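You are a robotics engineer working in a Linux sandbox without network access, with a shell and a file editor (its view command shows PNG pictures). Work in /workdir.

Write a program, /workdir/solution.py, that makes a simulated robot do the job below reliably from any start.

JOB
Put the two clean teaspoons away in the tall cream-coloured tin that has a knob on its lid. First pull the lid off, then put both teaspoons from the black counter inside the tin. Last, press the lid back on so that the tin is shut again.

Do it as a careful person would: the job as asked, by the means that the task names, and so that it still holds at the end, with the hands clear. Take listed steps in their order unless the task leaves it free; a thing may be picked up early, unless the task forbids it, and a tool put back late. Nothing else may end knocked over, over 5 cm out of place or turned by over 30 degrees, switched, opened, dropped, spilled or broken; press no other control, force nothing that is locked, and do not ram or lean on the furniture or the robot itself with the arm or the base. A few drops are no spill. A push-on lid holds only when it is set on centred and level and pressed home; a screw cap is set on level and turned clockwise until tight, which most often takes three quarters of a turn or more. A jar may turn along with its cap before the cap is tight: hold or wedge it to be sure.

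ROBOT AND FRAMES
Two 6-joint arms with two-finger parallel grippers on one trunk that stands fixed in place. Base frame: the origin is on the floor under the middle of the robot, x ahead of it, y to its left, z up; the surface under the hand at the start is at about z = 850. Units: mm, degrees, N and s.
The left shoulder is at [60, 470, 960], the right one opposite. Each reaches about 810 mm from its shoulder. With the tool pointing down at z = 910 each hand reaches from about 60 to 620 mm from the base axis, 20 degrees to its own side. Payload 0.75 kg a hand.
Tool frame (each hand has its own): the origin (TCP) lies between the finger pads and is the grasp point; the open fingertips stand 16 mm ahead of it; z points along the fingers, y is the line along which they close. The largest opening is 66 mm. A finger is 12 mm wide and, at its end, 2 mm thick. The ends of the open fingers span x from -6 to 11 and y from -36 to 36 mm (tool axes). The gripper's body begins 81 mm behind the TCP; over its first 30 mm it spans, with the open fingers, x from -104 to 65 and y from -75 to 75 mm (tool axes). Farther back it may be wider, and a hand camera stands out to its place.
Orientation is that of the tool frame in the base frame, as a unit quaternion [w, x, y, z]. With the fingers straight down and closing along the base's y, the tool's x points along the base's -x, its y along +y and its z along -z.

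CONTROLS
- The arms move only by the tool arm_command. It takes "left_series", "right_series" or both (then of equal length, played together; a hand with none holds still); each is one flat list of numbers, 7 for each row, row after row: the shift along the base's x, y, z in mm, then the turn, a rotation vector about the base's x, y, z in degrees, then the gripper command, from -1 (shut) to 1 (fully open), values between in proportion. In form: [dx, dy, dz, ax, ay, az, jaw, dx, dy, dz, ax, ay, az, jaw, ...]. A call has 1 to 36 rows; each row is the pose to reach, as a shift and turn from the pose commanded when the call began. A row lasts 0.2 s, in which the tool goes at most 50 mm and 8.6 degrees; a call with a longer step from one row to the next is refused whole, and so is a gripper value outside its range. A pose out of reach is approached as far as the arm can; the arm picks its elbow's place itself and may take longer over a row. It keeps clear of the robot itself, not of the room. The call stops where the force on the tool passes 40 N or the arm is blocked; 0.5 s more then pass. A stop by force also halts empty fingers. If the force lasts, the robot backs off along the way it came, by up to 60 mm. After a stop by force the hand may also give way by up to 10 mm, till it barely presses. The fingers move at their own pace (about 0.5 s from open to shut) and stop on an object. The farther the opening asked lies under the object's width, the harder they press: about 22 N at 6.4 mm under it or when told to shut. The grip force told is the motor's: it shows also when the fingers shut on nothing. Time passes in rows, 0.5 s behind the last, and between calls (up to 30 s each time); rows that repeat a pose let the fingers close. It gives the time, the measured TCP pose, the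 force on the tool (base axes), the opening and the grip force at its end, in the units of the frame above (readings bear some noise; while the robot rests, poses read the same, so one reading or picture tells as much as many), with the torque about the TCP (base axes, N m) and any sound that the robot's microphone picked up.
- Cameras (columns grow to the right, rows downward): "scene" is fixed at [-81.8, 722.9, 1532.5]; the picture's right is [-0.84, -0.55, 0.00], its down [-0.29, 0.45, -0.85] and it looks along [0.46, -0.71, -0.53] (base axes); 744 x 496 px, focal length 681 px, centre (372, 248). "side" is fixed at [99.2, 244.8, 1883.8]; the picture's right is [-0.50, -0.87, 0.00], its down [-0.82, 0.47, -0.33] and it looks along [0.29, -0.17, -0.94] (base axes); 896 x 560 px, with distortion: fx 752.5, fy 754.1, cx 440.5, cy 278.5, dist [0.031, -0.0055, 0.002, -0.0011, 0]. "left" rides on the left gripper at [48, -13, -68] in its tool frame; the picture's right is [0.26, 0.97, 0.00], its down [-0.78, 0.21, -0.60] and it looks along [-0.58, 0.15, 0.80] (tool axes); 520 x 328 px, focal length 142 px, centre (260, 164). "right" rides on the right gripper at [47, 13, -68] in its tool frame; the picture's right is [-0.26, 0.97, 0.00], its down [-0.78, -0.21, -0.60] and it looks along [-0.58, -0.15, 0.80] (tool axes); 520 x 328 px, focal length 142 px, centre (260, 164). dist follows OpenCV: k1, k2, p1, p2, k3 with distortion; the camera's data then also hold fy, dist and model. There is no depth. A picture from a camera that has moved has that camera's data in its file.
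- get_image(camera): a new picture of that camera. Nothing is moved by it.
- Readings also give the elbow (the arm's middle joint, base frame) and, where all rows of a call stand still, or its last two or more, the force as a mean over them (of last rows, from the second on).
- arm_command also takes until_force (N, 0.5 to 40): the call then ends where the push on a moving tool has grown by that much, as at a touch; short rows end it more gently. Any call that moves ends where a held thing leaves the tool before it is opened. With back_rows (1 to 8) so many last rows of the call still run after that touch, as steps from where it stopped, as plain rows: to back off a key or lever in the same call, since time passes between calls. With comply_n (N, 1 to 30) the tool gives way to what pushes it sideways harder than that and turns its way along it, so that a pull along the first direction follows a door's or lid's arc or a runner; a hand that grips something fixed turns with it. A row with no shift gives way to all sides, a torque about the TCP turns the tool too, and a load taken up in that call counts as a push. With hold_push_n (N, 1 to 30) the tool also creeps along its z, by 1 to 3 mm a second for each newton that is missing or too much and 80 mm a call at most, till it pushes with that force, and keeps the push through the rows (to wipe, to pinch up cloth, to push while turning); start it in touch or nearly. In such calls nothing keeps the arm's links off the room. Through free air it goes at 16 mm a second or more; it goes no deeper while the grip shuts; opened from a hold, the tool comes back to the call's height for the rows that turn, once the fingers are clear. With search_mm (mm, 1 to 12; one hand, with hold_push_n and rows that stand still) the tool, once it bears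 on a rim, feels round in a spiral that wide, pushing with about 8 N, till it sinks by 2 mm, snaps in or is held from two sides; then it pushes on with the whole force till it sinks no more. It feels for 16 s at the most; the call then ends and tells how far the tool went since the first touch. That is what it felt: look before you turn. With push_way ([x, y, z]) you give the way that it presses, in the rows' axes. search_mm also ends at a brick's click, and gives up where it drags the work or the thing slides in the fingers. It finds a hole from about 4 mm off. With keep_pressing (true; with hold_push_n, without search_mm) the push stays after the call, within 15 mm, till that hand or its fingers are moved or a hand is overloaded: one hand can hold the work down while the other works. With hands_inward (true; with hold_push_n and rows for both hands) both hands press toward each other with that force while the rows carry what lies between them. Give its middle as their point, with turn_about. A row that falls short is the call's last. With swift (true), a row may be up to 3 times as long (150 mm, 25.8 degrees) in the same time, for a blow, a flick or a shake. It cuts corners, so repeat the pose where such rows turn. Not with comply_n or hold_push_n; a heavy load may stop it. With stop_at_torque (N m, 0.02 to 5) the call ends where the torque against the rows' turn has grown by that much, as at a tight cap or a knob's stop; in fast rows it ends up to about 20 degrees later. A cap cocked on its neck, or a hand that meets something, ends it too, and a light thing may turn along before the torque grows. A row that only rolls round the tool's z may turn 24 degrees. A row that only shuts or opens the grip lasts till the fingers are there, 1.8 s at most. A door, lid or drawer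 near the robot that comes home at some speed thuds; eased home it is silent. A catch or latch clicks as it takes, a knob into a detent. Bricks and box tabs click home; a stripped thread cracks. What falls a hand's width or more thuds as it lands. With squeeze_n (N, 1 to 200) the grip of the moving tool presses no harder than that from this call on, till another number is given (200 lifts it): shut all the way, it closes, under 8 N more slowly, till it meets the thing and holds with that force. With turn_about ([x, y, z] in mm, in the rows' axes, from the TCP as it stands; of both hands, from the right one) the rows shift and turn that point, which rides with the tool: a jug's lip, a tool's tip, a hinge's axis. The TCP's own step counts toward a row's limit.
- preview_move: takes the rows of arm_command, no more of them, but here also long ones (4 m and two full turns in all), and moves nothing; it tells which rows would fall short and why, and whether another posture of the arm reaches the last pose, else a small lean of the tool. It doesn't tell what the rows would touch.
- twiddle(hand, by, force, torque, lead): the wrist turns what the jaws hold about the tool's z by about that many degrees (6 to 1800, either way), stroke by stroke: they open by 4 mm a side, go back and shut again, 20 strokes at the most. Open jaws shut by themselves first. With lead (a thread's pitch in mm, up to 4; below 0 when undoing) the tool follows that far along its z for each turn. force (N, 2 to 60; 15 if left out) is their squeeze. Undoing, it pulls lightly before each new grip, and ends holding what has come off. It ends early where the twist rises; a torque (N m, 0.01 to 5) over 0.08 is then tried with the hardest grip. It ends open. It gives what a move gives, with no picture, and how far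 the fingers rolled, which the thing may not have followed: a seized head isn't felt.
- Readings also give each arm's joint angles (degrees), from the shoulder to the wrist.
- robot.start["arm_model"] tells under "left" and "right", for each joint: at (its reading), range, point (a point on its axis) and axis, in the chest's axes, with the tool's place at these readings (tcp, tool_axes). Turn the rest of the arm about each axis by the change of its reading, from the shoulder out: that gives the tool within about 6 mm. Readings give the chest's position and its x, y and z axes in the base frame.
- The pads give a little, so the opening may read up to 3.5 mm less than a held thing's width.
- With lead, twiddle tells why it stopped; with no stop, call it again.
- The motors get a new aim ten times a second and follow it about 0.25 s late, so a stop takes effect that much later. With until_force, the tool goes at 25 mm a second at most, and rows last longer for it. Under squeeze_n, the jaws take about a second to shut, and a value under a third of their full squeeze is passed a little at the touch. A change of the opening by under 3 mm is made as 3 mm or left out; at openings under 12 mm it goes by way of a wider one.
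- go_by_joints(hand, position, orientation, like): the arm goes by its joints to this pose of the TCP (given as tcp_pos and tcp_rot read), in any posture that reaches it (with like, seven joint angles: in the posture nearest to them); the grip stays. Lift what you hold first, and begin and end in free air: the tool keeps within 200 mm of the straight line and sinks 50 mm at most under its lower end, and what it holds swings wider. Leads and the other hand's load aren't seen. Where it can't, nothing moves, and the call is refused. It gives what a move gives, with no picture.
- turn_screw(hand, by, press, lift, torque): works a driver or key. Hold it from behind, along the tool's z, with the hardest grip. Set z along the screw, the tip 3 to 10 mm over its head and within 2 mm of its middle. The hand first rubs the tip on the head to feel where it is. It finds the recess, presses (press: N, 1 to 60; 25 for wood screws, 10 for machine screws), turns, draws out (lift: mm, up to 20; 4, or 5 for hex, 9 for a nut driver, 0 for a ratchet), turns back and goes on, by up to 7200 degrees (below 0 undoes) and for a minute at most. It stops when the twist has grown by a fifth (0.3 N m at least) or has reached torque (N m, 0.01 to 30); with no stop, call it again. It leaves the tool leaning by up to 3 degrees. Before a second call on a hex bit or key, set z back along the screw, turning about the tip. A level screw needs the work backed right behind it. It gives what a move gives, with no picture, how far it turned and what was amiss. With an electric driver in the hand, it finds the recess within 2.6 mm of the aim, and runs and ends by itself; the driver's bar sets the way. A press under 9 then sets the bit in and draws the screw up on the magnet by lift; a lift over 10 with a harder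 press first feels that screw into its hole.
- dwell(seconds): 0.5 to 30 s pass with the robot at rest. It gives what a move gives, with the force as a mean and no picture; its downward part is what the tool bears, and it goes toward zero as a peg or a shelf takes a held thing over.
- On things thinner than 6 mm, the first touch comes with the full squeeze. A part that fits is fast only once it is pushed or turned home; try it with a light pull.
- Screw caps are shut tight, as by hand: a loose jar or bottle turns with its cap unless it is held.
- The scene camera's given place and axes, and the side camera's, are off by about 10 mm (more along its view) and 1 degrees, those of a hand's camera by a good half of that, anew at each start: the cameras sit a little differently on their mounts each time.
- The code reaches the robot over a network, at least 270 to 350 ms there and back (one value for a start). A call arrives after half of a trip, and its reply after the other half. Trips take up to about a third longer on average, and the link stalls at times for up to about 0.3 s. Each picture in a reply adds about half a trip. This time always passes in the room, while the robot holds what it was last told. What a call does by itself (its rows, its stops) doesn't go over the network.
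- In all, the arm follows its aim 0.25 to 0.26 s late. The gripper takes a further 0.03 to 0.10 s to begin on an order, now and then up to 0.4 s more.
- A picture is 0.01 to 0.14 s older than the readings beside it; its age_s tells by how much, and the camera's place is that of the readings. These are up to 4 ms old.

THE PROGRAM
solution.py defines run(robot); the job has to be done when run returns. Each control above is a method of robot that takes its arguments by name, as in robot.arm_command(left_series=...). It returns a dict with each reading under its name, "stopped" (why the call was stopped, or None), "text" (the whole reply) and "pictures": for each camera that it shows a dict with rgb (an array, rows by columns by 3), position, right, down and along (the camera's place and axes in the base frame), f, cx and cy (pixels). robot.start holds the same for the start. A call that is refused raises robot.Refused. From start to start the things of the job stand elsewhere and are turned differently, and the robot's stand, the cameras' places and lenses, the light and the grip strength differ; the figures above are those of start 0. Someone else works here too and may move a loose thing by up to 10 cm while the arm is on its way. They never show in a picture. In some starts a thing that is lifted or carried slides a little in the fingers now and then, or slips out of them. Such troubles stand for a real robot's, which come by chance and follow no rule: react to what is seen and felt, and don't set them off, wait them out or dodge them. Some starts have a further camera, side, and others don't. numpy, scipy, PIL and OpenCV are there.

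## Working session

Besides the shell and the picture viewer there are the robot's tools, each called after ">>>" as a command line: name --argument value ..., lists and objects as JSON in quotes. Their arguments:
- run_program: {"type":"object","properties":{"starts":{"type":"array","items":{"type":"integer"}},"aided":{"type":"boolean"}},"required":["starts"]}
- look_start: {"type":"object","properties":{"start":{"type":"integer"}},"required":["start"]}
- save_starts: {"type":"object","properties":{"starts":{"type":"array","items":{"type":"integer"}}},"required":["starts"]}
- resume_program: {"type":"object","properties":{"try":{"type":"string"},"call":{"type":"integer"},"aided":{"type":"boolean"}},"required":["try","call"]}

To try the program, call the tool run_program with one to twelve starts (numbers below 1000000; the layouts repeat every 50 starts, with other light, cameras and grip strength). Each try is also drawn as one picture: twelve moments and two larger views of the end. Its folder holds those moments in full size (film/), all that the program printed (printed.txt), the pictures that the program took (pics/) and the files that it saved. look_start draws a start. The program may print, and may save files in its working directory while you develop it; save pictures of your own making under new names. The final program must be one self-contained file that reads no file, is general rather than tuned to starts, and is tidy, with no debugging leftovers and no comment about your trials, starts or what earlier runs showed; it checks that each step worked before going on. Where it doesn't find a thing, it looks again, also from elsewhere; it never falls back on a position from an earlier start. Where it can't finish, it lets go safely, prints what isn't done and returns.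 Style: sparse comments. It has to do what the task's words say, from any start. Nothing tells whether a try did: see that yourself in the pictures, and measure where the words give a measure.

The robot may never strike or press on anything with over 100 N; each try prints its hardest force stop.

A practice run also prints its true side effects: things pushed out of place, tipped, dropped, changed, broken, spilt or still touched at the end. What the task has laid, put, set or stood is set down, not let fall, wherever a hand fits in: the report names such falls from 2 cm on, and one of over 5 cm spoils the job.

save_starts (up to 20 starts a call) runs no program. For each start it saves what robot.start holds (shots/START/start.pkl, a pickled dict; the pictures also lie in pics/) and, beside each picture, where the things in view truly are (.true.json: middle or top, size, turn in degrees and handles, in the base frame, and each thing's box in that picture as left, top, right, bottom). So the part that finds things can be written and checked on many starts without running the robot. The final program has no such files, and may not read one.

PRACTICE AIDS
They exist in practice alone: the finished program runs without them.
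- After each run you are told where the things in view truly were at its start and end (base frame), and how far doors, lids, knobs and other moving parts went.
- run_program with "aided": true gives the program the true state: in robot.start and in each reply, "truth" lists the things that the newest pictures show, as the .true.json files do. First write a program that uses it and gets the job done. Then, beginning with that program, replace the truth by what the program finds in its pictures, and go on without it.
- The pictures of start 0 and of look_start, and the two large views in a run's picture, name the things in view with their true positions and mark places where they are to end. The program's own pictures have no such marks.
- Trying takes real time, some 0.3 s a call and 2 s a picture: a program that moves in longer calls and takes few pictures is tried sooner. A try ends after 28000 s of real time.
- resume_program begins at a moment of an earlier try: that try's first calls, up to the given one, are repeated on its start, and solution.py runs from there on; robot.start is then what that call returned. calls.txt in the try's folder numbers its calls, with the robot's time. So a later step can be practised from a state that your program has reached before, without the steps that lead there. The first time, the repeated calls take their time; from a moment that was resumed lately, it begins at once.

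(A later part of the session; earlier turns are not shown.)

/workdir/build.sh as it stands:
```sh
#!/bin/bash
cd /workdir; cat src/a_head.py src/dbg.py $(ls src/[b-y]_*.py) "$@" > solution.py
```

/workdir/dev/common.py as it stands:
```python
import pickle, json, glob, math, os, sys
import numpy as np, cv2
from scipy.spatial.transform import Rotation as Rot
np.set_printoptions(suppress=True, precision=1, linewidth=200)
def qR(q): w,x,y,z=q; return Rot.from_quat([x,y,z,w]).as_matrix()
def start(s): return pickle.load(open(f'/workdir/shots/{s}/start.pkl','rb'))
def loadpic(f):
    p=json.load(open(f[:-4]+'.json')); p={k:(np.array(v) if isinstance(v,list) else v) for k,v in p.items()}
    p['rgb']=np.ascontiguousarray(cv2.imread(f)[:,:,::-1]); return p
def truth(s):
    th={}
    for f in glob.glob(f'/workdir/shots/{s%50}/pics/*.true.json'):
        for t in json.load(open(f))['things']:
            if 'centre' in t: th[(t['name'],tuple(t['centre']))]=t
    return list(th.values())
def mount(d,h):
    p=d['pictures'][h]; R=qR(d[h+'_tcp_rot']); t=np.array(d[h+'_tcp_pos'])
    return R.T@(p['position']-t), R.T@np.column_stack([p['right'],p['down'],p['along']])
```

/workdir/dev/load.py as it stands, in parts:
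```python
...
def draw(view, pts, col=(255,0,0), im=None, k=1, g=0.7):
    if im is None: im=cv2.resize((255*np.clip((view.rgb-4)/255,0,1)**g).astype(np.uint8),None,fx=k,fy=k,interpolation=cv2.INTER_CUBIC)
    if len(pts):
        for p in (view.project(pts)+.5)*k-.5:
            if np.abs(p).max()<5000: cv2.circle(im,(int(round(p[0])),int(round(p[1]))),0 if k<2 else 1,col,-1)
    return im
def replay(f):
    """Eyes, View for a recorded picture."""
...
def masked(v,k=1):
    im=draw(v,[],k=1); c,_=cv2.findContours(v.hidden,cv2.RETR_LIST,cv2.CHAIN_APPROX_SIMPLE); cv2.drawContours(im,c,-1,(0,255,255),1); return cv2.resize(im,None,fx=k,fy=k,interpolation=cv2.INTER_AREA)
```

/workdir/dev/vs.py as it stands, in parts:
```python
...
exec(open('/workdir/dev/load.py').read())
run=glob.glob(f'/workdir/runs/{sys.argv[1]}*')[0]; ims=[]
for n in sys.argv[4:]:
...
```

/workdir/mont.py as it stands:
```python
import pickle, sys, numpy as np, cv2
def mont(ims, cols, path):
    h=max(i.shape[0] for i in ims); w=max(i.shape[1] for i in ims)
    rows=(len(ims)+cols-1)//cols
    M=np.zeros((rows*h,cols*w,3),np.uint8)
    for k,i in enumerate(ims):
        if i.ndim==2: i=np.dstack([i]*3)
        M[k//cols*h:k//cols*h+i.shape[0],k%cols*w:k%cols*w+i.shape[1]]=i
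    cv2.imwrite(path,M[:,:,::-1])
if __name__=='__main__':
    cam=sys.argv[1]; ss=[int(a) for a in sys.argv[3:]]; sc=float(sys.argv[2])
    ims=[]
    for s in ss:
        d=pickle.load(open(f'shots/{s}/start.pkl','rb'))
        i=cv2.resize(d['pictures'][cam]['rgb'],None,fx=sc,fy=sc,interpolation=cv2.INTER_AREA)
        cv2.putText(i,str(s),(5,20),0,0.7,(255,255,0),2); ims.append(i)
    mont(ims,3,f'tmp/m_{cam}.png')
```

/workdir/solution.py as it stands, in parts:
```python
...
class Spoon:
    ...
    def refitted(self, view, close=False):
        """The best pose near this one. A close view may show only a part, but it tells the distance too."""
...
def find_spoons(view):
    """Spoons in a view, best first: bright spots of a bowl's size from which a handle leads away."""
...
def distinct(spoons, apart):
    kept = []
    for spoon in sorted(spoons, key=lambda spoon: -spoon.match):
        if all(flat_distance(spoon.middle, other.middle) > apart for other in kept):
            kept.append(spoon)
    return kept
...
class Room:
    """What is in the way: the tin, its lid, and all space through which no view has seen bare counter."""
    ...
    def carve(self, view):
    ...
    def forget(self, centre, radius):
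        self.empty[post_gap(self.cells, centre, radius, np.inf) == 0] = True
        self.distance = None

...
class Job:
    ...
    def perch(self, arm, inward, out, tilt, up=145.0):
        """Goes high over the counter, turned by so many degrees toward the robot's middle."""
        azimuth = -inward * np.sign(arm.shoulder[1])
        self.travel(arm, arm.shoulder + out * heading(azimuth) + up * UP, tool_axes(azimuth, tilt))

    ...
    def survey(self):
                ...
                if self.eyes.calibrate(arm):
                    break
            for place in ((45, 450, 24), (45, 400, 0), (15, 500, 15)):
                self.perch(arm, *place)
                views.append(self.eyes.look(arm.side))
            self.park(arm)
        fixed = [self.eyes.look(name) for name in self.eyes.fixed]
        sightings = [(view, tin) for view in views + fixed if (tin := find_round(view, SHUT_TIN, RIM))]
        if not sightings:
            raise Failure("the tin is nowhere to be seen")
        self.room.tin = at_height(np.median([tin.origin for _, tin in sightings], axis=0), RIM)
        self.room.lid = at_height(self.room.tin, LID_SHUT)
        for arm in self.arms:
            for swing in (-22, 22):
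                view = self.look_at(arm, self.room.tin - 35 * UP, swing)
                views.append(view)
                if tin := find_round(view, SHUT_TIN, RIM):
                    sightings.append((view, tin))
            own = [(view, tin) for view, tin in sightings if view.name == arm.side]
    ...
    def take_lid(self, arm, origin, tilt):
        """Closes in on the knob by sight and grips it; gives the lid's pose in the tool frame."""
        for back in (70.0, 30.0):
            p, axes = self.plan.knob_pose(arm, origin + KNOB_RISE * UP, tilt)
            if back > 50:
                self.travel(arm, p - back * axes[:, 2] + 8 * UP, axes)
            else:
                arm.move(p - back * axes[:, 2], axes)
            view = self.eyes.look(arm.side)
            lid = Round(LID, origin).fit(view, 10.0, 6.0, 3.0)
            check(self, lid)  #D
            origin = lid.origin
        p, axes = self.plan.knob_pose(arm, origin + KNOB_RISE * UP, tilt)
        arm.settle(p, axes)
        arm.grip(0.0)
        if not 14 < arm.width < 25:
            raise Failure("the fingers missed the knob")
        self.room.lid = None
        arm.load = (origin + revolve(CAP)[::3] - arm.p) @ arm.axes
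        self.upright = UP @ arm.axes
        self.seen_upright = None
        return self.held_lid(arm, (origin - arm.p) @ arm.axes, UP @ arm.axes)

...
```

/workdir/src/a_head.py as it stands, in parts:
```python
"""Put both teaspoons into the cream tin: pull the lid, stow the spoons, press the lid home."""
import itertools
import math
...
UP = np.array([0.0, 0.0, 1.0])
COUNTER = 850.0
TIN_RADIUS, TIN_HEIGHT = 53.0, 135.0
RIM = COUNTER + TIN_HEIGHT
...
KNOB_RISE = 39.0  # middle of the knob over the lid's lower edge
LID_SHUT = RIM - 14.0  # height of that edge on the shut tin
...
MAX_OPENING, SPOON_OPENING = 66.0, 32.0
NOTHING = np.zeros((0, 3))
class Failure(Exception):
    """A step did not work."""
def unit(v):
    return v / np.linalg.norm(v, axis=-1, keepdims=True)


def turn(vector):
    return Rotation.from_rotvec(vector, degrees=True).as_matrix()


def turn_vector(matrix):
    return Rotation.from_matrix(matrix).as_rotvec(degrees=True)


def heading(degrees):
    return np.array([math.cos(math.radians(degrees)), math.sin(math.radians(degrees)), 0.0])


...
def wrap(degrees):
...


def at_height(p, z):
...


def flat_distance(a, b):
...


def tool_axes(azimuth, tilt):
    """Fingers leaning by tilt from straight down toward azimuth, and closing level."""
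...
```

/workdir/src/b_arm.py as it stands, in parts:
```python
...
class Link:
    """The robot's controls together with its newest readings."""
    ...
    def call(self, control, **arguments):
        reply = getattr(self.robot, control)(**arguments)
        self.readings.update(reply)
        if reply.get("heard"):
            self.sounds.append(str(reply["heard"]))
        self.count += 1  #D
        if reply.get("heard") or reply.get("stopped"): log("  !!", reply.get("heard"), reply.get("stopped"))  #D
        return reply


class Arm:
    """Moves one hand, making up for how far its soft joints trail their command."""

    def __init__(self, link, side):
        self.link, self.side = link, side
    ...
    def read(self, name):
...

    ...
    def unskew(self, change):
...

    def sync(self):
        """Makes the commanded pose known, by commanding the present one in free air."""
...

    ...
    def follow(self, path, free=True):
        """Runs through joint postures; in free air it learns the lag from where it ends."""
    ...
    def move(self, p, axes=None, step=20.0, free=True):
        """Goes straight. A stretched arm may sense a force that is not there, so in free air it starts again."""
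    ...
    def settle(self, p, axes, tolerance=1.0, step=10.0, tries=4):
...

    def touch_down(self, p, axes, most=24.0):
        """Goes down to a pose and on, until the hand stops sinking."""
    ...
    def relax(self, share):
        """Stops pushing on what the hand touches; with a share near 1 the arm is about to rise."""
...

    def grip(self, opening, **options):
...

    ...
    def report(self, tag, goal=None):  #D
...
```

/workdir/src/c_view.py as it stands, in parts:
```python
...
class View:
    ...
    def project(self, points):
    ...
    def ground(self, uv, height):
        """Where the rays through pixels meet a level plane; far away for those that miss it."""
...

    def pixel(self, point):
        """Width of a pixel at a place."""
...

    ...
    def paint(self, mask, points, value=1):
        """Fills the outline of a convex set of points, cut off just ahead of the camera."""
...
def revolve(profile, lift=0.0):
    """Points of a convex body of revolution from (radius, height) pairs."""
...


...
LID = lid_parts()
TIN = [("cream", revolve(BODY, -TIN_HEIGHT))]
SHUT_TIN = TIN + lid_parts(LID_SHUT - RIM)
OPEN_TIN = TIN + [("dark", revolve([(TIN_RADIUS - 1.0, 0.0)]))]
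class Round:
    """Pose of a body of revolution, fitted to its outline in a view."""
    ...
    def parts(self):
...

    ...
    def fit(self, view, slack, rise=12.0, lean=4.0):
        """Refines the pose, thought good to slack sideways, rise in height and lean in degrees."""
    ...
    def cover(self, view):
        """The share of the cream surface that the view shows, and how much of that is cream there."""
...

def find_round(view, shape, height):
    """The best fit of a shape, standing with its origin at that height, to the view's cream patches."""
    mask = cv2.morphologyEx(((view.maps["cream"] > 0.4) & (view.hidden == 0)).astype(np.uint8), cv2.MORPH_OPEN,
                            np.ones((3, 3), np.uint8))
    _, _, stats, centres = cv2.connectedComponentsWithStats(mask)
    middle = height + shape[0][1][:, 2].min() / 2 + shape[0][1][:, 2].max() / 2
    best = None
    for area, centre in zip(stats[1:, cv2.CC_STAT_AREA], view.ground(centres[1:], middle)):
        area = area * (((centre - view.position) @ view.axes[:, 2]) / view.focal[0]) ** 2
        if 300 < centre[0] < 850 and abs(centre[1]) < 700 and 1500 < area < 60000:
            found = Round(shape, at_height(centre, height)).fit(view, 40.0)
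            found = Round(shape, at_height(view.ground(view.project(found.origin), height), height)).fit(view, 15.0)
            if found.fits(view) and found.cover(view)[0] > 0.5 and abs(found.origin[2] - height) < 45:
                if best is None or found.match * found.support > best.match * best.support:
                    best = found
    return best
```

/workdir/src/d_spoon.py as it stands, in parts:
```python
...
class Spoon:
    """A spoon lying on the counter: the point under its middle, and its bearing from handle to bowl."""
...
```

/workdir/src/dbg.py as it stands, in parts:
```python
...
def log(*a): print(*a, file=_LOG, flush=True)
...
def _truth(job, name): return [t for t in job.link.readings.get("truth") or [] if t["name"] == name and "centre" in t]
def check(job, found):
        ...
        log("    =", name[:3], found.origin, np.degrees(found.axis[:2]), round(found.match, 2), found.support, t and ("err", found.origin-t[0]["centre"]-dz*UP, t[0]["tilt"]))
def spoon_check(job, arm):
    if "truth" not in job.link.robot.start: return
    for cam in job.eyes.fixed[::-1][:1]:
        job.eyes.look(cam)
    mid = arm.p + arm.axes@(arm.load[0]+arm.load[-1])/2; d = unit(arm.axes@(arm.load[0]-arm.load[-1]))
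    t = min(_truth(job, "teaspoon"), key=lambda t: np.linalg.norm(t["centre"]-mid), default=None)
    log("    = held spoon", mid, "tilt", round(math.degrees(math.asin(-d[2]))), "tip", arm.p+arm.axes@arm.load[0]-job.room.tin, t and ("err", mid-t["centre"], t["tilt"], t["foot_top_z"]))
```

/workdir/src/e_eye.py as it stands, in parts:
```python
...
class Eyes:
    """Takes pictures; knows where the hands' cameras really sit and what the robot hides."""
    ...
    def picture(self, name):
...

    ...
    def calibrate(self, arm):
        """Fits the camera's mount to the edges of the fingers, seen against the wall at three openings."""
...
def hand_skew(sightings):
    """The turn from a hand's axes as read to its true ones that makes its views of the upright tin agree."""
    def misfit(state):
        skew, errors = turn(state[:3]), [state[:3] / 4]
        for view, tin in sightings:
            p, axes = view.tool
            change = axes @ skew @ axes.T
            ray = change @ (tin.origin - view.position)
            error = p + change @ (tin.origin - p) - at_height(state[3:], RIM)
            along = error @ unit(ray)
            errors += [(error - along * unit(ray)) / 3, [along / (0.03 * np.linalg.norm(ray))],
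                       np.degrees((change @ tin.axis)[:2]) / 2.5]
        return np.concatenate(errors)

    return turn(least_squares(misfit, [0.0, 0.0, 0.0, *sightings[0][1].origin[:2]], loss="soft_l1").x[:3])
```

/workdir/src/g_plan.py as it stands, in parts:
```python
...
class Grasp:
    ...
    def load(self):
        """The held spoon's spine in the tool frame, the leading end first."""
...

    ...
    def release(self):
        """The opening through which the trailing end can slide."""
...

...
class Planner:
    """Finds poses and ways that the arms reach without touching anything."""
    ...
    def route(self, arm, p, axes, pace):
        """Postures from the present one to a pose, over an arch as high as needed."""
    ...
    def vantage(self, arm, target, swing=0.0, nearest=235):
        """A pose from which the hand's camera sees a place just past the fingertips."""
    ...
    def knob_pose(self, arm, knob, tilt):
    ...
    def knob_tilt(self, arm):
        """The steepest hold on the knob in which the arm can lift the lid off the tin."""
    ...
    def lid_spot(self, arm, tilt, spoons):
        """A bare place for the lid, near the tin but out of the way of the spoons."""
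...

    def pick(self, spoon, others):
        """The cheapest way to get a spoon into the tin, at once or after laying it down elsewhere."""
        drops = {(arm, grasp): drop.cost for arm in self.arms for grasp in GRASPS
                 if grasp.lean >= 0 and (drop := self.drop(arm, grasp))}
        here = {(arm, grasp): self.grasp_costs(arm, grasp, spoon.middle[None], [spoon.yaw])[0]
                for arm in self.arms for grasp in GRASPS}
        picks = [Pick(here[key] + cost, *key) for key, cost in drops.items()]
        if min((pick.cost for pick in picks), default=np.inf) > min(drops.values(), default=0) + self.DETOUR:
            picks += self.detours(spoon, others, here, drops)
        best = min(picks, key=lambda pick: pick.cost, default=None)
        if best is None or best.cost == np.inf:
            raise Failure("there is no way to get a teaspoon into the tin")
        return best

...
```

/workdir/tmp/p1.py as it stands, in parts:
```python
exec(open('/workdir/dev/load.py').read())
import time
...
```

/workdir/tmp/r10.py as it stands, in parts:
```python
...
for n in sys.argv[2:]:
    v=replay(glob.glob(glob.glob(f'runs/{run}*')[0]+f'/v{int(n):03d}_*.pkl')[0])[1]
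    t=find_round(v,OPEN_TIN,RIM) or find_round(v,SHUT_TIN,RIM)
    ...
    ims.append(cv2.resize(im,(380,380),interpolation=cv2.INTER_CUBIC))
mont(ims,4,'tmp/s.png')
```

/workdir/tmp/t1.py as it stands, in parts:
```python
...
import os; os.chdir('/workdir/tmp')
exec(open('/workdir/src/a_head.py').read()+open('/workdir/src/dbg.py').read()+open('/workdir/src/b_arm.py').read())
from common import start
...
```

```bash
cd /workdir; cat > src/h_job.py <<'E'
class Hold:
    """Where the lid sits in a hand, kept up to date by that hand's camera."""

    def __init__(self, arm, eyes, lid):
        self.arm, self.eyes = arm, eyes
        self.origin, self.axis = (lid.origin - arm.p) @ arm.axes, lid.axis @ arm.axes
        self.upright = self.axis if lid.axis[2] < math.cos(math.radians(7)) else UP @ arm.axes
        self.look()
        self.bias = turn(np.degrees(np.cross(self.axis, self.upright)))

    def look(self):
        arm = self.arm
        lid = Round(LID, arm.p + arm.axes @ self.origin, arm.axes @ self.axis)
        view = self.eyes.look(arm.side)
        for slack in (8.0, 3.0):
            lid.fit(view, slack, slack, slack)
        check(self.eyes, lid)  #D
        if arm.width < 12:
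            arm.load = NOTHING
            raise Failure("the lid slipped out of the fingers")
        if lid.match > 0.5:
            self.origin, self.axis = (lid.origin - arm.p) @ arm.axes, lid.axis @ arm.axes
        arm.load = (lid.parts()[0][1][::3] - arm.p) @ arm.axes

    def pose(self, origin, lean=np.zeros(3)):
        """The tool's pose that puts the lid's origin at a place, turned by lean from level."""
        upright = self.bias @ self.axis
        axes = tool_axes(self.arm.azimuth(origin), math.degrees(math.acos(-upright[2])))
        axes = turn(lean) @ turn(np.degrees(np.cross(axes @ upright, UP))) @ axes
        return origin - axes @ self.origin, axes


class Watch:
    """One hand keeps an eye on the tin while the other works over it."""

    def __init__(self, arm, eyes, tin):
        self.arm, self.eyes, self.origin = arm, eyes, tin.origin
        self.first = eyes.look(arm.side)

    def drift(self):
        """How far the tin has slid; Failure if it has been moved more than a little."""
        view = self.eyes.look(self.arm.side)
        view.paint(view.hidden, self.origin + revolve([(72.0, -20.0), (72.0, 90.0)]))
        self.first.hidden = view.hidden
        before, now = (Round(TIN, self.origin).fit(shot, 10.0, 0.5, 0.5) for shot in (self.first, view))
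        log("    drift", now.origin - before.origin, before.match, now.match, now.support)  #D
        if now.match < 0.7 * before.match or flat_distance(now.origin, before.origin) > 15:
            raise Failure("the tin has been moved")
        return at_height(now.origin - before.origin, 0.0)


class Job:
    PERCHES = [((45, 450, 24), (45, 400, 0), (15, 500, 15)), ((55, 480, 15), (28, 400, 10), (-8, 450, 15))]

    def __init__(self, robot):
        self.link = Link(robot)
        self.arms = [Arm(self.link, side) for side in ("left", "right")]
        self.eyes = Eyes(self.link, self.arms)
        self.room = Room()
        self.plan = Planner(self.arms, self.eyes, self.room)
        self.troubles = (Failure, robot.Refused)
        self.perches = itertools.cycle(self.PERCHES)
        self.spoons, self.stowed, self.shut = [], 0, True

    def attempt(self, step, tries=4):
        """Repeats a step until it works; each step begins by looking how things stand."""
        for left in reversed(range(tries)):
            try:
                return step()
            except self.troubles as trouble:
                log("TROUBLE", step.__name__, trouble)  #D
                print("  trouble:", step.__name__, self.link.count, trouble)  #D
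                self.clear_hands()
                if not left:
                    raise Failure(str(trouble)) from trouble

    # Getting about

    def travel(self, arm, p, axes):
        for _ in range(4):
            done = arm.follow(self.plan.route(arm, p, axes, 3.0 if len(arm.load) else 4.5))
            arm.report("travel", p)  #D
            if done:
                return
        raise Failure(f"the {arm.side} arm was stopped")

    def perch(self, arm, inward, out, tilt, up=145.0):
        """Goes high over the counter, turned by so many degrees toward the robot's middle."""
        azimuth = -inward * np.sign(arm.shoulder[1])
        p = arm.shoulder + out * heading(azimuth) + up * UP
        if np.linalg.norm(arm.p - p) > 15:
            self.travel(arm, p, tool_axes(azimuth, tilt))

    def park(self, *arms):
        for arm in arms:
            self.perch(arm, 0, 330, 20, up=190.0)

    def look_at(self, arm, target, swing=0.0, nearest=235):
        if arm.opening < MAX_OPENING:
            arm.grip(MAX_OPENING)
        self.travel(arm, *self.plan.vantage(arm, target, swing, nearest))
        return self.eyes.look(arm.side)

    def clear_hands(self):
        """Lowers whatever is still held onto what lies under it, lets go and draws back."""
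        for arm in self.arms:
            with contextlib.suppress(*self.troubles):
                if len(arm.load):
                    depths = np.arange(0.0, 300, 3)
                    gaps = self.plan.gaps(arm, arm.p - depths[:, None] * UP, arm.axes)
                    arm.move(arm.p - depths[np.argmax(~(gaps > 3))] * UP, step=10.0, free=False)
            with contextlib.suppress(*self.troubles):
                arm.release(max(arm.opening, 44.0))
                self.park(arm)

    # Finding things

    def tour(self):
        """Views of the counter from both hands and from the fixed cameras."""
        views, perches = [], next(self.perches)
        for arm in self.arms:
            arm.opening = MAX_OPENING
            for place in perches:
                self.perch(arm, *place)
                views.append(self.eyes.look(arm.side))
            self.park(arm)
        return views + [self.eyes.look(name) for name in self.eyes.fixed]

    def circle_tin(self):
        views = []
        for arm in self.arms:
            for swing in (-22, 22):
                with contextlib.suppress(Failure):
                    views.append(self.look_at(arm, self.room.tin - 35 * UP, swing))
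            self.park(arm)
        return views

    def spoons_in(self, views, least=0.8):
        spoons = [spoon for view in views for spoon in find_spoons(view) if spoon.match > least]
        log("spoons", [(s.middle, round(s.yaw), round(s.match, 2)) for s in distinct(spoons, 60.0)])  #D
        return distinct([spoon for spoon in spoons if flat_distance(spoon.middle, self.room.tin) > TIN_RADIUS], 60.0)

    def spot_tin(self, views):
        tins = [tin.origin for view in views if (tin := find_round(view, (SHUT_TIN, OPEN_TIN), RIM))]
        if not tins:
            raise Failure("the tin is nowhere to be seen")
        self.room.tin = at_height(np.median(tins, axis=0), RIM)

    def survey(self):
        for arm in self.arms:
            arm.sync()
            for inward, tilt in ((18, 55), (5, 65), (30, 60)):
                self.perch(arm, inward, 440, tilt, up=200.0)
                if self.eyes.calibrate(arm):
                    break
            self.park(arm)
        views = self.tour()
        self.spot_tin(views)
        self.room.lid = at_height(self.room.tin, LID_SHUT)
        views += self.circle_tin()
        for arm in self.arms:
            own = [view for view in views if view.name == arm.side]
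            skew = hand_skew([(view, tin) for view in own if (tin := find_round(view, (SHUT_TIN,), RIM))])
            log("skew", arm.side, turn_vector(skew))  #D
            arm.unskew(skew)
            for view in own:
                view.unskew(skew)
                self.room.carve(view)
        self.room.forget(self.room.tin, TIN_RADIUS + 30)
        self.spoons = self.spoons_in(views)

    def locate(self, arm, shapes, origin, nearest=235):
        """Looks closely at the tin or the lid where it was last seen, then from other sides."""
        for swing in (0, -25, 25):
            view = self.look_at(arm, origin + shapes[0][0][1].mean(0) / 2, swing, nearest)
            found = max((Round(shape, origin).fit(view, 25.0) for shape in shapes), key=lambda fit: fit.match)
            if found.match < 0.8 or not found.fits(view):
                found = find_round(view, shapes, origin[2])
            if found:
                check(self, found.fit(view, 6.0))  #D
                return found.fit(view, 6.0)
        return None

    def find_tin(self, arm):
        """Whether the tin is open or has the lid on, and where this arm has to seek it."""
        tin = self.locate(arm, (OPEN_TIN, SHUT_TIN), self.room.tin)
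        if tin is None:
            self.spot_tin(self.tour())
            raise Failure("the tin is not where it was")
        self.room.tin = at_height(tin.origin, RIM)
        if tin.shape is SHUT_TIN:
            self.room.lid = at_height(tin.origin, LID_SHUT)
        return tin

    def find_lid(self, arm):
        lid = None if self.room.lid is None else self.locate(arm, (LID,), at_height(self.room.lid, COUNTER))
        if lid is None:
            lids = [lid for view in self.tour() + self.circle_tin()
                    if (lid := find_round(view, (LID,), COUNTER)) and flat_distance(lid.origin, self.room.tin) > 95]
            if not lids:
                raise Failure("the lid is nowhere to be seen")
            lid = max(lids, key=lambda lid: lid.match * lid.support)
        self.room.lid = at_height(lid.origin, COUNTER)
        return lid

    def watch(self, arm):
        """Posts the other hand to watch the tin."""
        other = self.plan.other(arm)
        tin = self.locate(other, (OPEN_TIN, SHUT_TIN), self.room.tin, nearest=320)
        if tin is None:
            raise Failure("the tin is not where it was")
        return Watch(other, self.eyes, tin)

    # The lid

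    def lid_arm(self):
        places = [place for place in (self.room.tin, self.room.lid) if place is not None]
        return min(self.arms, key=lambda arm: max(flat_distance(arm.shoulder, place) for place in places))

    def take_lid(self, arm, lid, tilt):
        """Closes in on the knob by sight and grips it."""
        for back in (70.0, 30.0):
            p, axes = self.plan.knob_pose(arm, lid.origin + KNOB_RISE * lid.axis, tilt)
            if back > 50:
                self.travel(arm, p - back * axes[:, 2] + 8 * UP, axes)
            else:
                arm.move(p - back * axes[:, 2], axes)
            lid = Round(LID, lid.origin, lid.axis).fit(self.eyes.look(arm.side), 10.0, 6.0, 3.0)
            check(self, lid)  #D
            if lid.match < 0.5:
                raise Failure("the lid is not where it was")
        arm.settle(*self.plan.knob_pose(arm, lid.origin + KNOB_RISE * lid.axis, tilt))
        arm.grip(0.0)
        if not 14 < arm.width < 25:
            raise Failure("the fingers missed the knob")
        self.room.lid = None
        return Hold(arm, self.eyes, lid)

    def leave_lid(self, arm, origin):
        arm.release(MAX_OPENING)
        self.room.lid = origin
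        arm.move(arm.p - 50 * arm.axes[:, 2] + 20 * UP, free=False)

    def lay_lid(self, arm, hold, spot):
        self.travel(arm, *hold.pose(spot + 35 * UP))
        hold.look()
        arm.move(*hold.pose(spot + 14 * UP), step=8.0, free=False)
        arm.touch_down(*hold.pose(spot))
        arm.relax(0.5)
        self.leave_lid(arm, spot)

    def open_tin(self):
        """Ends with the tin seen open and its lid seen on the counter."""
        arm = self.lid_arm()
        self.park(self.plan.other(arm))
        tin = self.find_tin(arm)
        if tin.shape is SHUT_TIN:
            tilt = self.plan.knob_tilt(arm)
            spot = self.plan.lid_spot(arm, tilt, self.spoons)
            watch = self.watch(arm)
            hold = self.take_lid(arm, Round(LID, tin.origin + (LID_SHUT - RIM) * UP), tilt)
            start = arm.p
            arm.move(start + 38 * UP, step=6.0, free=False)
            self.shut = False
            try:
                watch.drift()
            except Failure:
                arm.move(start, step=6.0, free=False)
                self.leave_lid(arm, at_height(self.room.tin, LID_SHUT))
                raise
            hold.look()
            self.lay_lid(arm, hold, spot)
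            if self.find_tin(arm).shape is SHUT_TIN:
                raise Failure("the lid is still on the tin")
        return arm, self.find_lid(arm)

    def seat_lid(self, arm, hold, rim):
        """Hooks the lid's near edge over the rim, lowers the far edge and presses; True once it has snapped home."""
        near = -heading(arm.azimuth(rim))
        lean = 12 * np.cross(UP, near)
        arm.move(*hold.pose(rim + 14 * near + 26 * UP, lean))
        arm.settle(*hold.pose(rim + 14 * near + 16 * UP, lean))
        lid_check(self, arm, hold, rim)  #D
        self.link.sounds.clear()
        steps = [(14, 4, 1), (-3, 4, 1), (-6, -7, 0), (0, -8, 0)] + [(0, -depth, 0) for depth in range(14, 36, 4)]
        for shift, rise, part in steps:
            done = arm.move(*hold.pose(rim + shift * near + rise * UP, part * lean), step=4.0, free=False)
            if self.link.heard("snap") or not done:
                break
        return self.link.heard("snap")

    def close_tin(self):
        arm, lid = self.open_tin()
        watch = self.watch(arm)
        tilt = self.plan.knob_tilt(arm)
        p, axes = self.plan.knob_pose(arm, self.room.tin + (KNOB_RISE + 5) * UP, tilt)
        self.travel(arm, p - 35 * axes[:, 2], axes)
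        rim = Round(OPEN_TIN, self.room.tin).fit(self.eyes.look(arm.side), 10.0, 6.0, 3.0)
        check(self, rim)  #D
        if rim.match < 0.5:
            raise Failure("the tin is not where it was")
        hold = self.take_lid(arm, lid, tilt)
        try:
            arm.move(arm.p + 25 * UP, step=8.0, free=False)
            self.travel(arm, *hold.pose(rim.origin + 32 * UP))
            for aside in (0.0, 4.0, -4.0):
                hold.look()
                if self.seat_lid(arm, hold, rim.origin + watch.drift() + aside * heading(arm.azimuth(rim.origin) + 90)):
                    break
                print("  no snap", self.link.count)  #D
                arm.move(*hold.pose(rim.origin + 32 * UP), step=6.0, free=False)
            else:
                raise Failure("the lid does not go home")
        except self.troubles:
            if len(arm.load):
                self.lay_lid(arm, hold, at_height(lid.origin, COUNTER))
            raise
        arm.relax(0.35)
        self.leave_lid(arm, at_height(rim.origin, LID_SHUT))
        if self.link.heard("pop") or self.find_tin(arm).shape is not SHUT_TIN:
            raise Failure("the lid did not stay on")
        self.shut = True

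    # The spoons

    def sight_spoon(self, arm, spoon, search):
        view = self.eyes.look(arm.side)
        guesses = [spoon] + [seen for seen in (find_spoons(view) if search else [])
                             if flat_distance(seen.middle, spoon.middle) < 30 and abs(wrap(seen.yaw - spoon.yaw)) < 20]
        seen = max((guess.refitted(view, close=True) for guess in guesses), key=lambda seen: seen.match)
        check(self, seen)  #D
        if seen.match < 0.5:
            raise Failure("a teaspoon is not where it was")
        return seen

    def take_spoon(self, arm, grasp, spoon):
        """Closes in on a spoon by sight and pinches its handle; gives the place where it lay."""
        p, axes = grasp.pose(spoon)
        self.travel(arm, p + 100 * UP, axes)
        for rise in (30.0, 14.0):
            spoon = self.sight_spoon(arm, spoon, search=rise > 20)
            spoon.middle[2] = (spoon.middle[2] + COUNTER) / 2 if rise < 20 else spoon.middle[2]
            p, axes = grasp.pose(spoon)
            arm.opening = SPOON_OPENING
            arm.move(p + rise * UP, axes, rise / 2)
        arm.touch_down(p, axes)
        arm.relax(0.65)
        arm.grip(0.0)
        if not 3.0 < arm.width < 14:
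            self.plan.misses.append(grasp)
            arm.grip(SPOON_OPENING)
            arm.move(p + 60 * UP, axes, 10.0, free=False)
            raise Failure("the fingers missed a teaspoon")
        arm.load = grasp.load()
        arm.move(p + 25 * UP, axes, 8.0, free=False)
        arm.move(p + 70 * UP, axes)
        return spoon

    def lay_spoon(self, arm, grasp, spoon):
        p, axes = grasp.pose(spoon)
        self.travel(arm, p + 70 * UP, axes)
        arm.move(p + 16 * UP, axes, 12.0, free=False)
        arm.touch_down(p, axes)
        arm.relax(0.65)
        arm.release(SPOON_OPENING)
        arm.move(p + 70 * UP, axes, 12.0, free=False)

    def insert(self, arm, grasp, drop, watch):
        self.travel(arm, self.room.tin + drop.entry, drop.axes)
        tin = self.room.tin + watch.drift()
        arm.settle(tin + drop.entry, drop.axes, 3.0, tries=2)
        spoon_check(self, arm)  #D
        arm.move(tin + drop.end, drop.axes, 10.0, free=False)
        spoon_check(self, arm)  #D
        arm.release(grasp.release)
        arm.move(tin + drop.entry, drop.axes, free=False)

    def next_spoon(self):
        while not self.spoons:
            views = self.tour() + self.circle_tin()
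            self.spoons = self.spoons_in(views, 0.72)
            if not self.spoons:
                raise Failure("no teaspoon is to be seen on the counter")
        return self.spoons[0]

    def stow_spoon(self):
        self.park(*self.arms)
        spoon = self.next_spoon()
        others, self.spoons = self.spoons[1:], []  # if anything goes wrong, they are all sought afresh
        pick = self.plan.pick(spoon, others)
        for _ in range(2):
            if pick.stage:
                log("detour", pick.arm.side, pick.grasp, pick.stage.middle, pick.stage.yaw)  #D
                self.take_spoon(pick.arm, pick.grasp, spoon)
                self.lay_spoon(pick.arm, pick.grasp, pick.stage)
                self.park(pick.arm)
                spoon, pick = pick.stage, self.plan.pick(pick.stage, others, settle=True)
        arm, grasp = pick.arm, pick.grasp
        self.find_tin(arm)
        drop = self.plan.drop(arm, grasp)
        if pick.stage or drop is None:
            raise Failure("there is no way to get a teaspoon into the tin")
        log("stow", arm.side, grasp, drop.cost)  #D
        watch = self.watch(arm)
        spoon = self.take_spoon(arm, grasp, spoon)
        try:
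            self.insert(arm, grasp, drop, watch)
        except self.troubles:
            if len(arm.load):
                self.lay_spoon(arm, grasp, spoon)
            raise
        self.find_tin(arm)
        views = [self.eyes.look(name) for name in self.eyes.mounts]
        if any(all(flat_distance(seen.middle, other.middle) > 110 for other in others) for seen in self.spoons_in(views)):
            raise Failure("a teaspoon lies beside the tin")
        self.spoons = others
        self.stowed += 1

    def work(self):
        self.attempt(self.survey, 3)
        self.attempt(self.open_tin)
        try:
            while self.stowed < 2:
                self.attempt(self.stow_spoon, 5)
        finally:
            self.attempt(self.close_tin)
            self.clear_hands()


def run(robot):
    job = Job(robot)
    try:
        job.work()
    except Failure as failure:
        print(f"Stopped: {failure}.")
    if job.stowed < 2:
        print(f"Not done: only {job.stowed} of the 2 teaspoons went into the tin.")
    if not job.shut:
        print("Not done: the tin is not shut.")
E
python3 - <<'E'
s=open('src/a_head.py').read()
s=s.replace("import itertools","import contextlib\nimport itertools")
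open('src/a_head.py','w').write(s)
s=open('src/b_arm.py').read()
s=s.replace('''        return reply


class Arm''','''        return reply

    def heard(self, sound):
        return any(sound in heard for heard in self.sounds)


class Arm''')
open('src/b_arm.py','w').write(s)
s=open('src/c_view.py').read()
a=s.index('def find_round')
s=s[:a]+'''def find_round(view, shapes, height):
    """The best fit of one of the shapes, standing with its origin at that height, to the view's cream patches."""
    mask = cv2.morphologyEx(((view.maps["cream"] > 0.4) & (view.hidden == 0)).astype(np.uint8), cv2.MORPH_OPEN,
                            np.ones((3, 3), np.uint8))
    _, _, stats, centres = cv2.connectedComponentsWithStats(mask)
    fits = []
    for shape in shapes:
        middle = height + shape[0][1][:, 2].min() / 2 + shape[0][1][:, 2].max() / 2
        for area, centre in zip(stats[1:, cv2.CC_STAT_AREA], view.ground(centres[1:], middle)):
            if 300 < centre[0] < 850 and abs(centre[1]) < 700 and 1500 < area * view.pixel(centre) ** 2 < 60000:
                found = Round(shape, at_height(centre, height)).fit(view, 40.0)
                found = Round(shape, at_height(view.ground(view.project(found.origin), height), height)).fit(view, 15.0)
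                if found.fits(view) and found.cover(view)[0] > 0.5 and abs(found.origin[2] - height) < 45:
                    fits.append(found)
    return max(fits, key=lambda found: found.match ** 3 * found.support, default=None)


'''
open('src/c_view.py','w').write(s)
s=open('src/e_eye.py').read()
s=s.replace('''    return turn(least_squares(misfit''','''    if not sightings:
        raise Failure("a hand's camera does not see the tin")
    return turn(least_squares(misfit''')
open('src/e_eye.py','w').write(s)
s=open('src/g_plan.py').read()
s=s.replace("def pick(self, spoon, others):","def pick(self, spoon, others, settle=False):")
s=s.replace('''        if min((pick.cost for pick in picks), default=np.inf) > min(drops.values(), default=0) + self.DETOUR:
''','''        least = min((pick.cost for pick in picks), default=np.inf)
        if least == np.inf or not settle and least > min(drops.values()) + self.DETOUR:
''')
open('src/g_plan.py','w').write(s)
s=open('src/dbg.py').read()
a=s.index('def spoon_check')
s=s[:a]+'''def spoon_check(job, arm):
    if "truth" not in job.link.robot.start: return
    job.eyes.picture(job.plan.other(arm).side)
    mid = arm.p + arm.axes@(arm.load[0]+arm.load[-1])/2; d = unit(arm.axes@(arm.load[0]-arm.load[-1]))
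    t = min(_truth(job, "teaspoon"), key=lambda t: np.linalg.norm(t["centre"]-mid), default=None); c = _truth(job, "tea canister")
    log("    = held spoon", mid, "tilt", round(math.degrees(math.asin(-d[2]))), "tip", arm.p+arm.axes@arm.load[0]-job.room.tin, t and c and ("relerr", (mid-job.room.tin)-(np.array(t["centre"])-c[0]["centre"]-67.5*UP), t["tilt"]))
def lid_check(job, arm, hold, rim):
    if "truth" not in job.link.robot.start: return
    job.eyes.look(job.plan.other(arm).side)
    l, c = _truth(job, "lid"), _truth(job, "tea canister"); near = -heading(arm.azimuth(rim))
    mine = arm.p + arm.axes@(hold.origin + 22*hold.bias@hold.axis) - rim
    if l and c:
        e = np.array(l[0]["centre"])-c[0]["centre"]-67.5*UP - mine
        log("    = LIDERR near,side,up", round(e@near,1), round(e@np.cross(UP,near),1), round(e[2],1), "tilt", l[0]["tilt"])
'''
open('src/dbg.py','w').write(s)
E
./build.sh; python3 -m pyflakes solution.py 2>/dev/null | head; python3 -c "import ast;ast.parse(open('/workdir/solution.py').read())"
```

```text
(no output)
```

>>> run_program --starts '[101,109]' --aided true

```text
start 101: the program ran to its end; ended at 701 s after 356 calls; force stops 0; side effects: none; picture: runs/027_start101/film.png
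truly, at the start (base frame, mm): tea canister middle [569.0, -12.0, 917.0], turned 75.0 degrees; teaspoon middle [410.0, 150.0, 857.0], turned -90.0 degrees; teaspoon middle [430.0, -240.0, 857.0], turned -90.0 degrees; can of tomatoes middle [330.0, -50.0, 905.0], turned -90.0 degrees; lid middle [569.0, -12.0, 993.0], turned 75.0 degrees; ramekin middle [350.0, -410.0, 873.0], turned -90.0 degrees
truly, at the end (base frame, mm): tea canister middle [570.0, -11.0, 917.0], turned 72.0 degrees; teaspoon middle [577.0, -8.0, 910.0], turned 141.0 degrees; teaspoon middle [568.0, -9.0, 906.0], turned -135.0 degrees; ramekin middle [350.0, -410.0, 873.0], turned -90.0 degrees; garlic bulb middle [569.0, 469.0, 877.0], turned -90.0 degrees; garlic skin middle [558.0, 466.0, 866.0], turned -90.0 degrees; mortar middle [598.0, -462.0, 895.0], turned -90.0 degrees; kitchen scale middle [390.0, -630.0, 859.0], turned -90.0 degrees; garlic skin middle [563.0, 455.0, 866.0], turned -90.0 degrees; garlic skin middle [579.0, 457.0, 866.0], turned -90.0 degrees; garlic skin middle [579.0, 474.0, 866.0], turned -90.0 degrees; kitchen scale tare button middle [304.0, -685.0, 869.0], slid to -0.0 (shut 0.0, open 2.0); pestle middle [620.0, -670.0, 869.0], turned -65.0 degrees; bowl middle [750.0, 450.0, 884.0], turned -90.0 degrees
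truly, parts that move: kitchen scale tare button slides from 0 (shut) to 2 (open) mm: -0 at the start, -0 to -0 on the way, -0 at the end; dial turns from 0 (shut) to 355 (open) degrees: 0 at the start, 0 to 0 on the way, 0 at the end
  trouble: stow_spoon 109 a teaspoon lies beside the tin
  trouble: stow_spoon 200 no teaspoon is to be seen on the counter
  trouble: stow_spoon 228 no teaspoon is to be seen on the counter
  trouble: stow_spoon 256 no teaspoon is to be seen on the counter
  trouble: stow_spoon 284 there is no way to get a teaspoon into the tin
  trouble: stow_spoon 312 no teaspoon is to be seen on the counter
Stopped: no teaspoon is to be seen on the counter.
Not done: only 1 of the 2 teaspoons went into the tin.

start 109: the program ran to its end; ended at 358 s after 188 calls; force stops 0; side effects: none; picture: runs/027_start109/film.png
truly, at the start (base frame, mm): tea canister middle [594.0, 109.0, 917.0], turned 13.0 degrees; teaspoon middle [460.0, 200.0, 857.0], turned -90.0 degrees; teaspoon middle [480.0, -190.0, 857.0], turned -90.0 degrees; can of tomatoes middle [380.0, 0.0, 905.0], turned -90.0 degrees; lid middle [594.0, 109.0, 993.0], turned 13.0 degrees; ramekin middle [400.0, -360.0, 873.0], turned -90.0 degrees
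truly, at the end (base frame, mm): tea canister middle [593.0, 111.0, 917.0], turned 14.0 degrees; teaspoon middle [611.0, 108.0, 918.0], turned 161.0 degrees; teaspoon middle [587.0, 106.0, 907.0], turned 134.0 degrees; ramekin middle [400.0, -360.0, 873.0], turned -90.0 degrees; kitchen scale middle [440.0, -580.0, 859.0], turned -90.0 degrees; kitchen scale tare button middle [354.0, -635.0, 869.0], slid to -0.0 (shut 0.0, open 2.0); garlic skin middle [608.0, 516.0, 866.0], turned -90.0 degrees; garlic skin middle [613.0, 505.0, 866.0], turned -90.0 degrees; mortar middle [648.0, -412.0, 895.0], turned -90.0 degrees; garlic skin middle [629.0, 507.0, 866.0], turned -90.0 degrees; pestle middle [670.0, -620.0, 869.0], turned -65.0 degrees; lid middle [593.0, 111.0, 993.0], turned 15.0 degrees
truly, parts that move: kitchen scale tare button slides from 0 (shut) to 2 (open) mm: -0 at the start, -0 to -0 on the way, -0 at the end
```

```bash
cd /workdir; grep -h "^spoons\|TROUBLE\|LIDERR\|drift\|held spoon\|^stow\|^skew\|!!" runs/027_start101/dbg.txt runs/027_start109/dbg.txt | sed 's/array(//g; s/  */ /g; s/\[ /[/g' | cut -c1-170; grep -h "= lid" runs/027_start109/dbg.txt | sed 's/array(//g; s/  */ /g; s/\[ /[/g'
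```

```text
skew left [1.4 0.9 -0.8]
skew right [-2. 2.1 -6.4]
spoons [([413.7, 153. , 850. ]), 268, 1.0), ([435.8, -241.5, 850. ]), 271, 1.0)]
 !! pop None
 drift [-0.6 0.1 0. ] 1.0 1.0 59
stow left Grasp(station=45, bowl_first=True, lean=12) 43.071041396128834
 drift [0.2 0.7 0. ] 1.0 1.0 57
 = held spoon [573.7 -21.6 1065.3] tilt 71 tip [-7.2 7. 13.8] ('relerr', [0.2, -3.1, -0.2]), 75)
 = held spoon [559.3 -9.3 975.5] tilt 71 tip [-21.5 19.4 -75.9] ('relerr', [-0.2, -4.8, 1. ]), 75)
spoons [([692.7, -112.6, 850. ]), 320, 0.81)]
TROUBLE stow_spoon a teaspoon lies beside the tin
spoons [([433.3, -241. , 850. ]), 272, 1.0)]
stow right Grasp(station=45, bowl_first=True, lean=12) 38.17104139612883
 drift [0.2 -0.9 0. ] 1.0 1.0 56
 = held spoon [578.7 7.3 1068.1] tilt 72 tip [0.8 -2.3 16.4] ('relerr', [-1.5, 4.5, -3.4]), 71)
 = held spoon [563.2 -5.1 981.1] tilt 72 tip [-14.5 -14.6 -70.6] ('relerr', [-4.1, 7.1, -3.4]), 72)
spoons []
spoons []
TROUBLE stow_spoon no teaspoon is to be seen on the counter
spoons []
TROUBLE stow_spoon no teaspoon is to be seen on the counter
spoons []
TROUBLE stow_spoon no teaspoon is to be seen on the counter
spoons [([698.3, -76.6, 850. ]), 328, 0.76)]
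TROUBLE stow_spoon there is no way to get a teaspoon into the tin
spoons []
TROUBLE stow_spoon no teaspoon is to be seen on the counter
 drift [0.8 -1.3 -0. ] 1.0 1.0 57
 = LIDERR near,side,up 0.1 5.8 -0.9 tilt 12
 !! snap None
skew left [4.8 -1.6 -2.3]
skew right [-0.1 -1.3 -1.7]
spoons [([467.2, 200. , 850. ]), 268, 1.0), ([479.8, -197.5, 850. ]), 270, 1.0)]
 !! pop None
 drift [0.5 2.4 0. ] 1.0 1.0 68
stow left Grasp(station=45, bowl_first=True, lean=12) 37.21819850394646
 drift [1.2 1. 0. ] 0.9696969696969697 0.9852941176470589 68
 = held spoon [612.6 91.2 1064.6] tilt 65 tip [-3.2 3.1 16.2] ('relerr', [2.2, -1.8, -0.9]), 73)
 = held spoon [600.1 101.9 967.8] tilt 65 tip [-16.4 13. -80.5] ('relerr', [0.7, -3.1, -0.7]), 73)
spoons []
stow right Grasp(station=45, bowl_first=True, lean=12) 57.59848518349187
 drift [1.9 -1.9 0. ] 1.0 1.0 55
 = held spoon [587.9 84.1 1064.5] tilt 73 tip [3.1 -2.7 12.7] ('relerr', [2.2, 9.2, 10. ]), 106)
 = held spoon [599.3 101. 1006.6] tilt 72 tip [15.2 14.5 -45.1] ('relerr', [3.6, 9.1, 11.1]), 106)
spoons []
 drift [0.6 1.1 0. ] 0.9846153846153847 1.0 68
 = LIDERR near,side,up 2.5 -5.3 -0.4 tilt 12
 !! snap None
 = lid [594.2 101.2 967.3] [-1.3 -0.9] 0.62 183 ('err', [0.2, -7.8, -3.7]), 0)
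 = lid [595.1 101.8 965.9] [-3.1 -0.1] 0.58 194 ('err', [1.1, -7.2, -5.1]), 0)
 = lid [595.3 102.6 966.7] [-0.4 -1.3] 0.5 160 ('err', [1.3, -6.4, -4.3]), 0)
 = lid [593.8 102.9 997.2] [-0.9 -1. ] 0.72 153 ('err', [1.8, -6.1, -4.8]), 1)
 = lid [657.2 259.1 886.2] [-3.1 -0.6] 0.76 152 ('err', [2.2, -9.9, -0.8]), 2)
 = lid [654. 255.8 847.7] [-0.6 -0.5] 0.94 149 ('err', [-1. , -10.2, -2.3]), 0)
 = lid [654.6 255.8 847.8] [-0.6 -0.4] 0.94 145 ('err', [-0.4, -10.2, -2.2]), 0)
 = lid [654.9 252. 848.1] [-1.3 -0.7] 0.91 186 ('err', [-0.1, -14. , -1.9]), 0)
 = lid [656.3 253.5 847.7] [-1.3 -0.8] 0.88 197 ('err', [1.3, -12.5, -2.3]), 0)
 = lid [655.7 255.5 847.2] [-0.7 -1. ] 0.73 132 ('err', [0.7, -9.5, -2.8]), 0)
 = lid [592.7 100.5 1015. ] [-1.2 -0.2] 0.67 130 ('err', [1.7, -5.5, -3. ]), 1)
```

View /workdir/runs/027_start109/film.png

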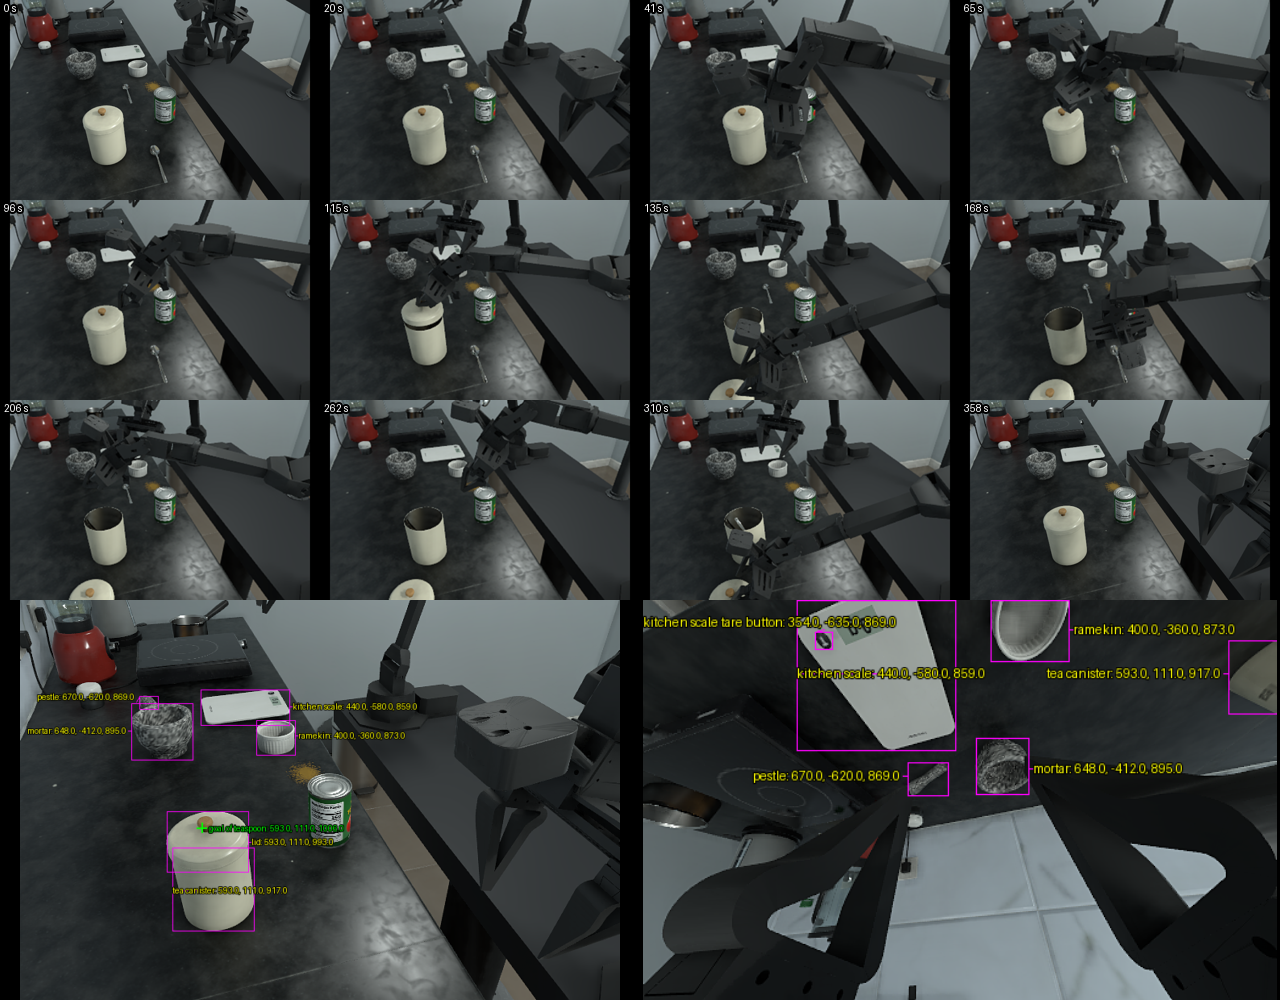

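```bash
cd /workdir; grep -B4 "^spoons.*692" runs/027_start101/dbg.txt | cut -c1-60; cat > tmp/r11.py <<'E'
exec(open('/workdir/dev/load.py').read())
ims=[]
for n in sys.argv[2:]:
    v=replay(glob.glob(glob.glob(f'runs/{sys.argv[1]}*')[0]+f'/v{int(n):03d}_*.pkl')[0])[1]; im=masked(v)
    for sp in find_spoons(v):
        print(n,sp.middle,round(sp.yaw),round(sp.match,2)); im=draw(v,sp.middle+Spoon.POINTS@turn(sp.yaw*UP).T,im=im)
    ims.append(cv2.resize(im,None,fx=640/im.shape[1],fy=640/im.shape[1]))
mont(ims,2,'tmp/s.png')
E
n=$(grep -B2 "^spoons.*692" runs/027_start101/dbg.txt | awk '/view/{print $2}'); python3 tmp/r11.py 027_start101 $n
```

```text
  view 30 left [107]
    = tea [565.6 -14.2 985.8] [-0.3 -1.7] 0.97 146 ('err', a
  view 31 left [108]
  view 32 right [109]
spoons [(array([ 692.7, -112.6,  850. ]), 320, 0.81)]
31 [ 692.7 -112.6  850. ] 320 0.81
31 [ 421.2 -222.   850. ] 92 0.59
```

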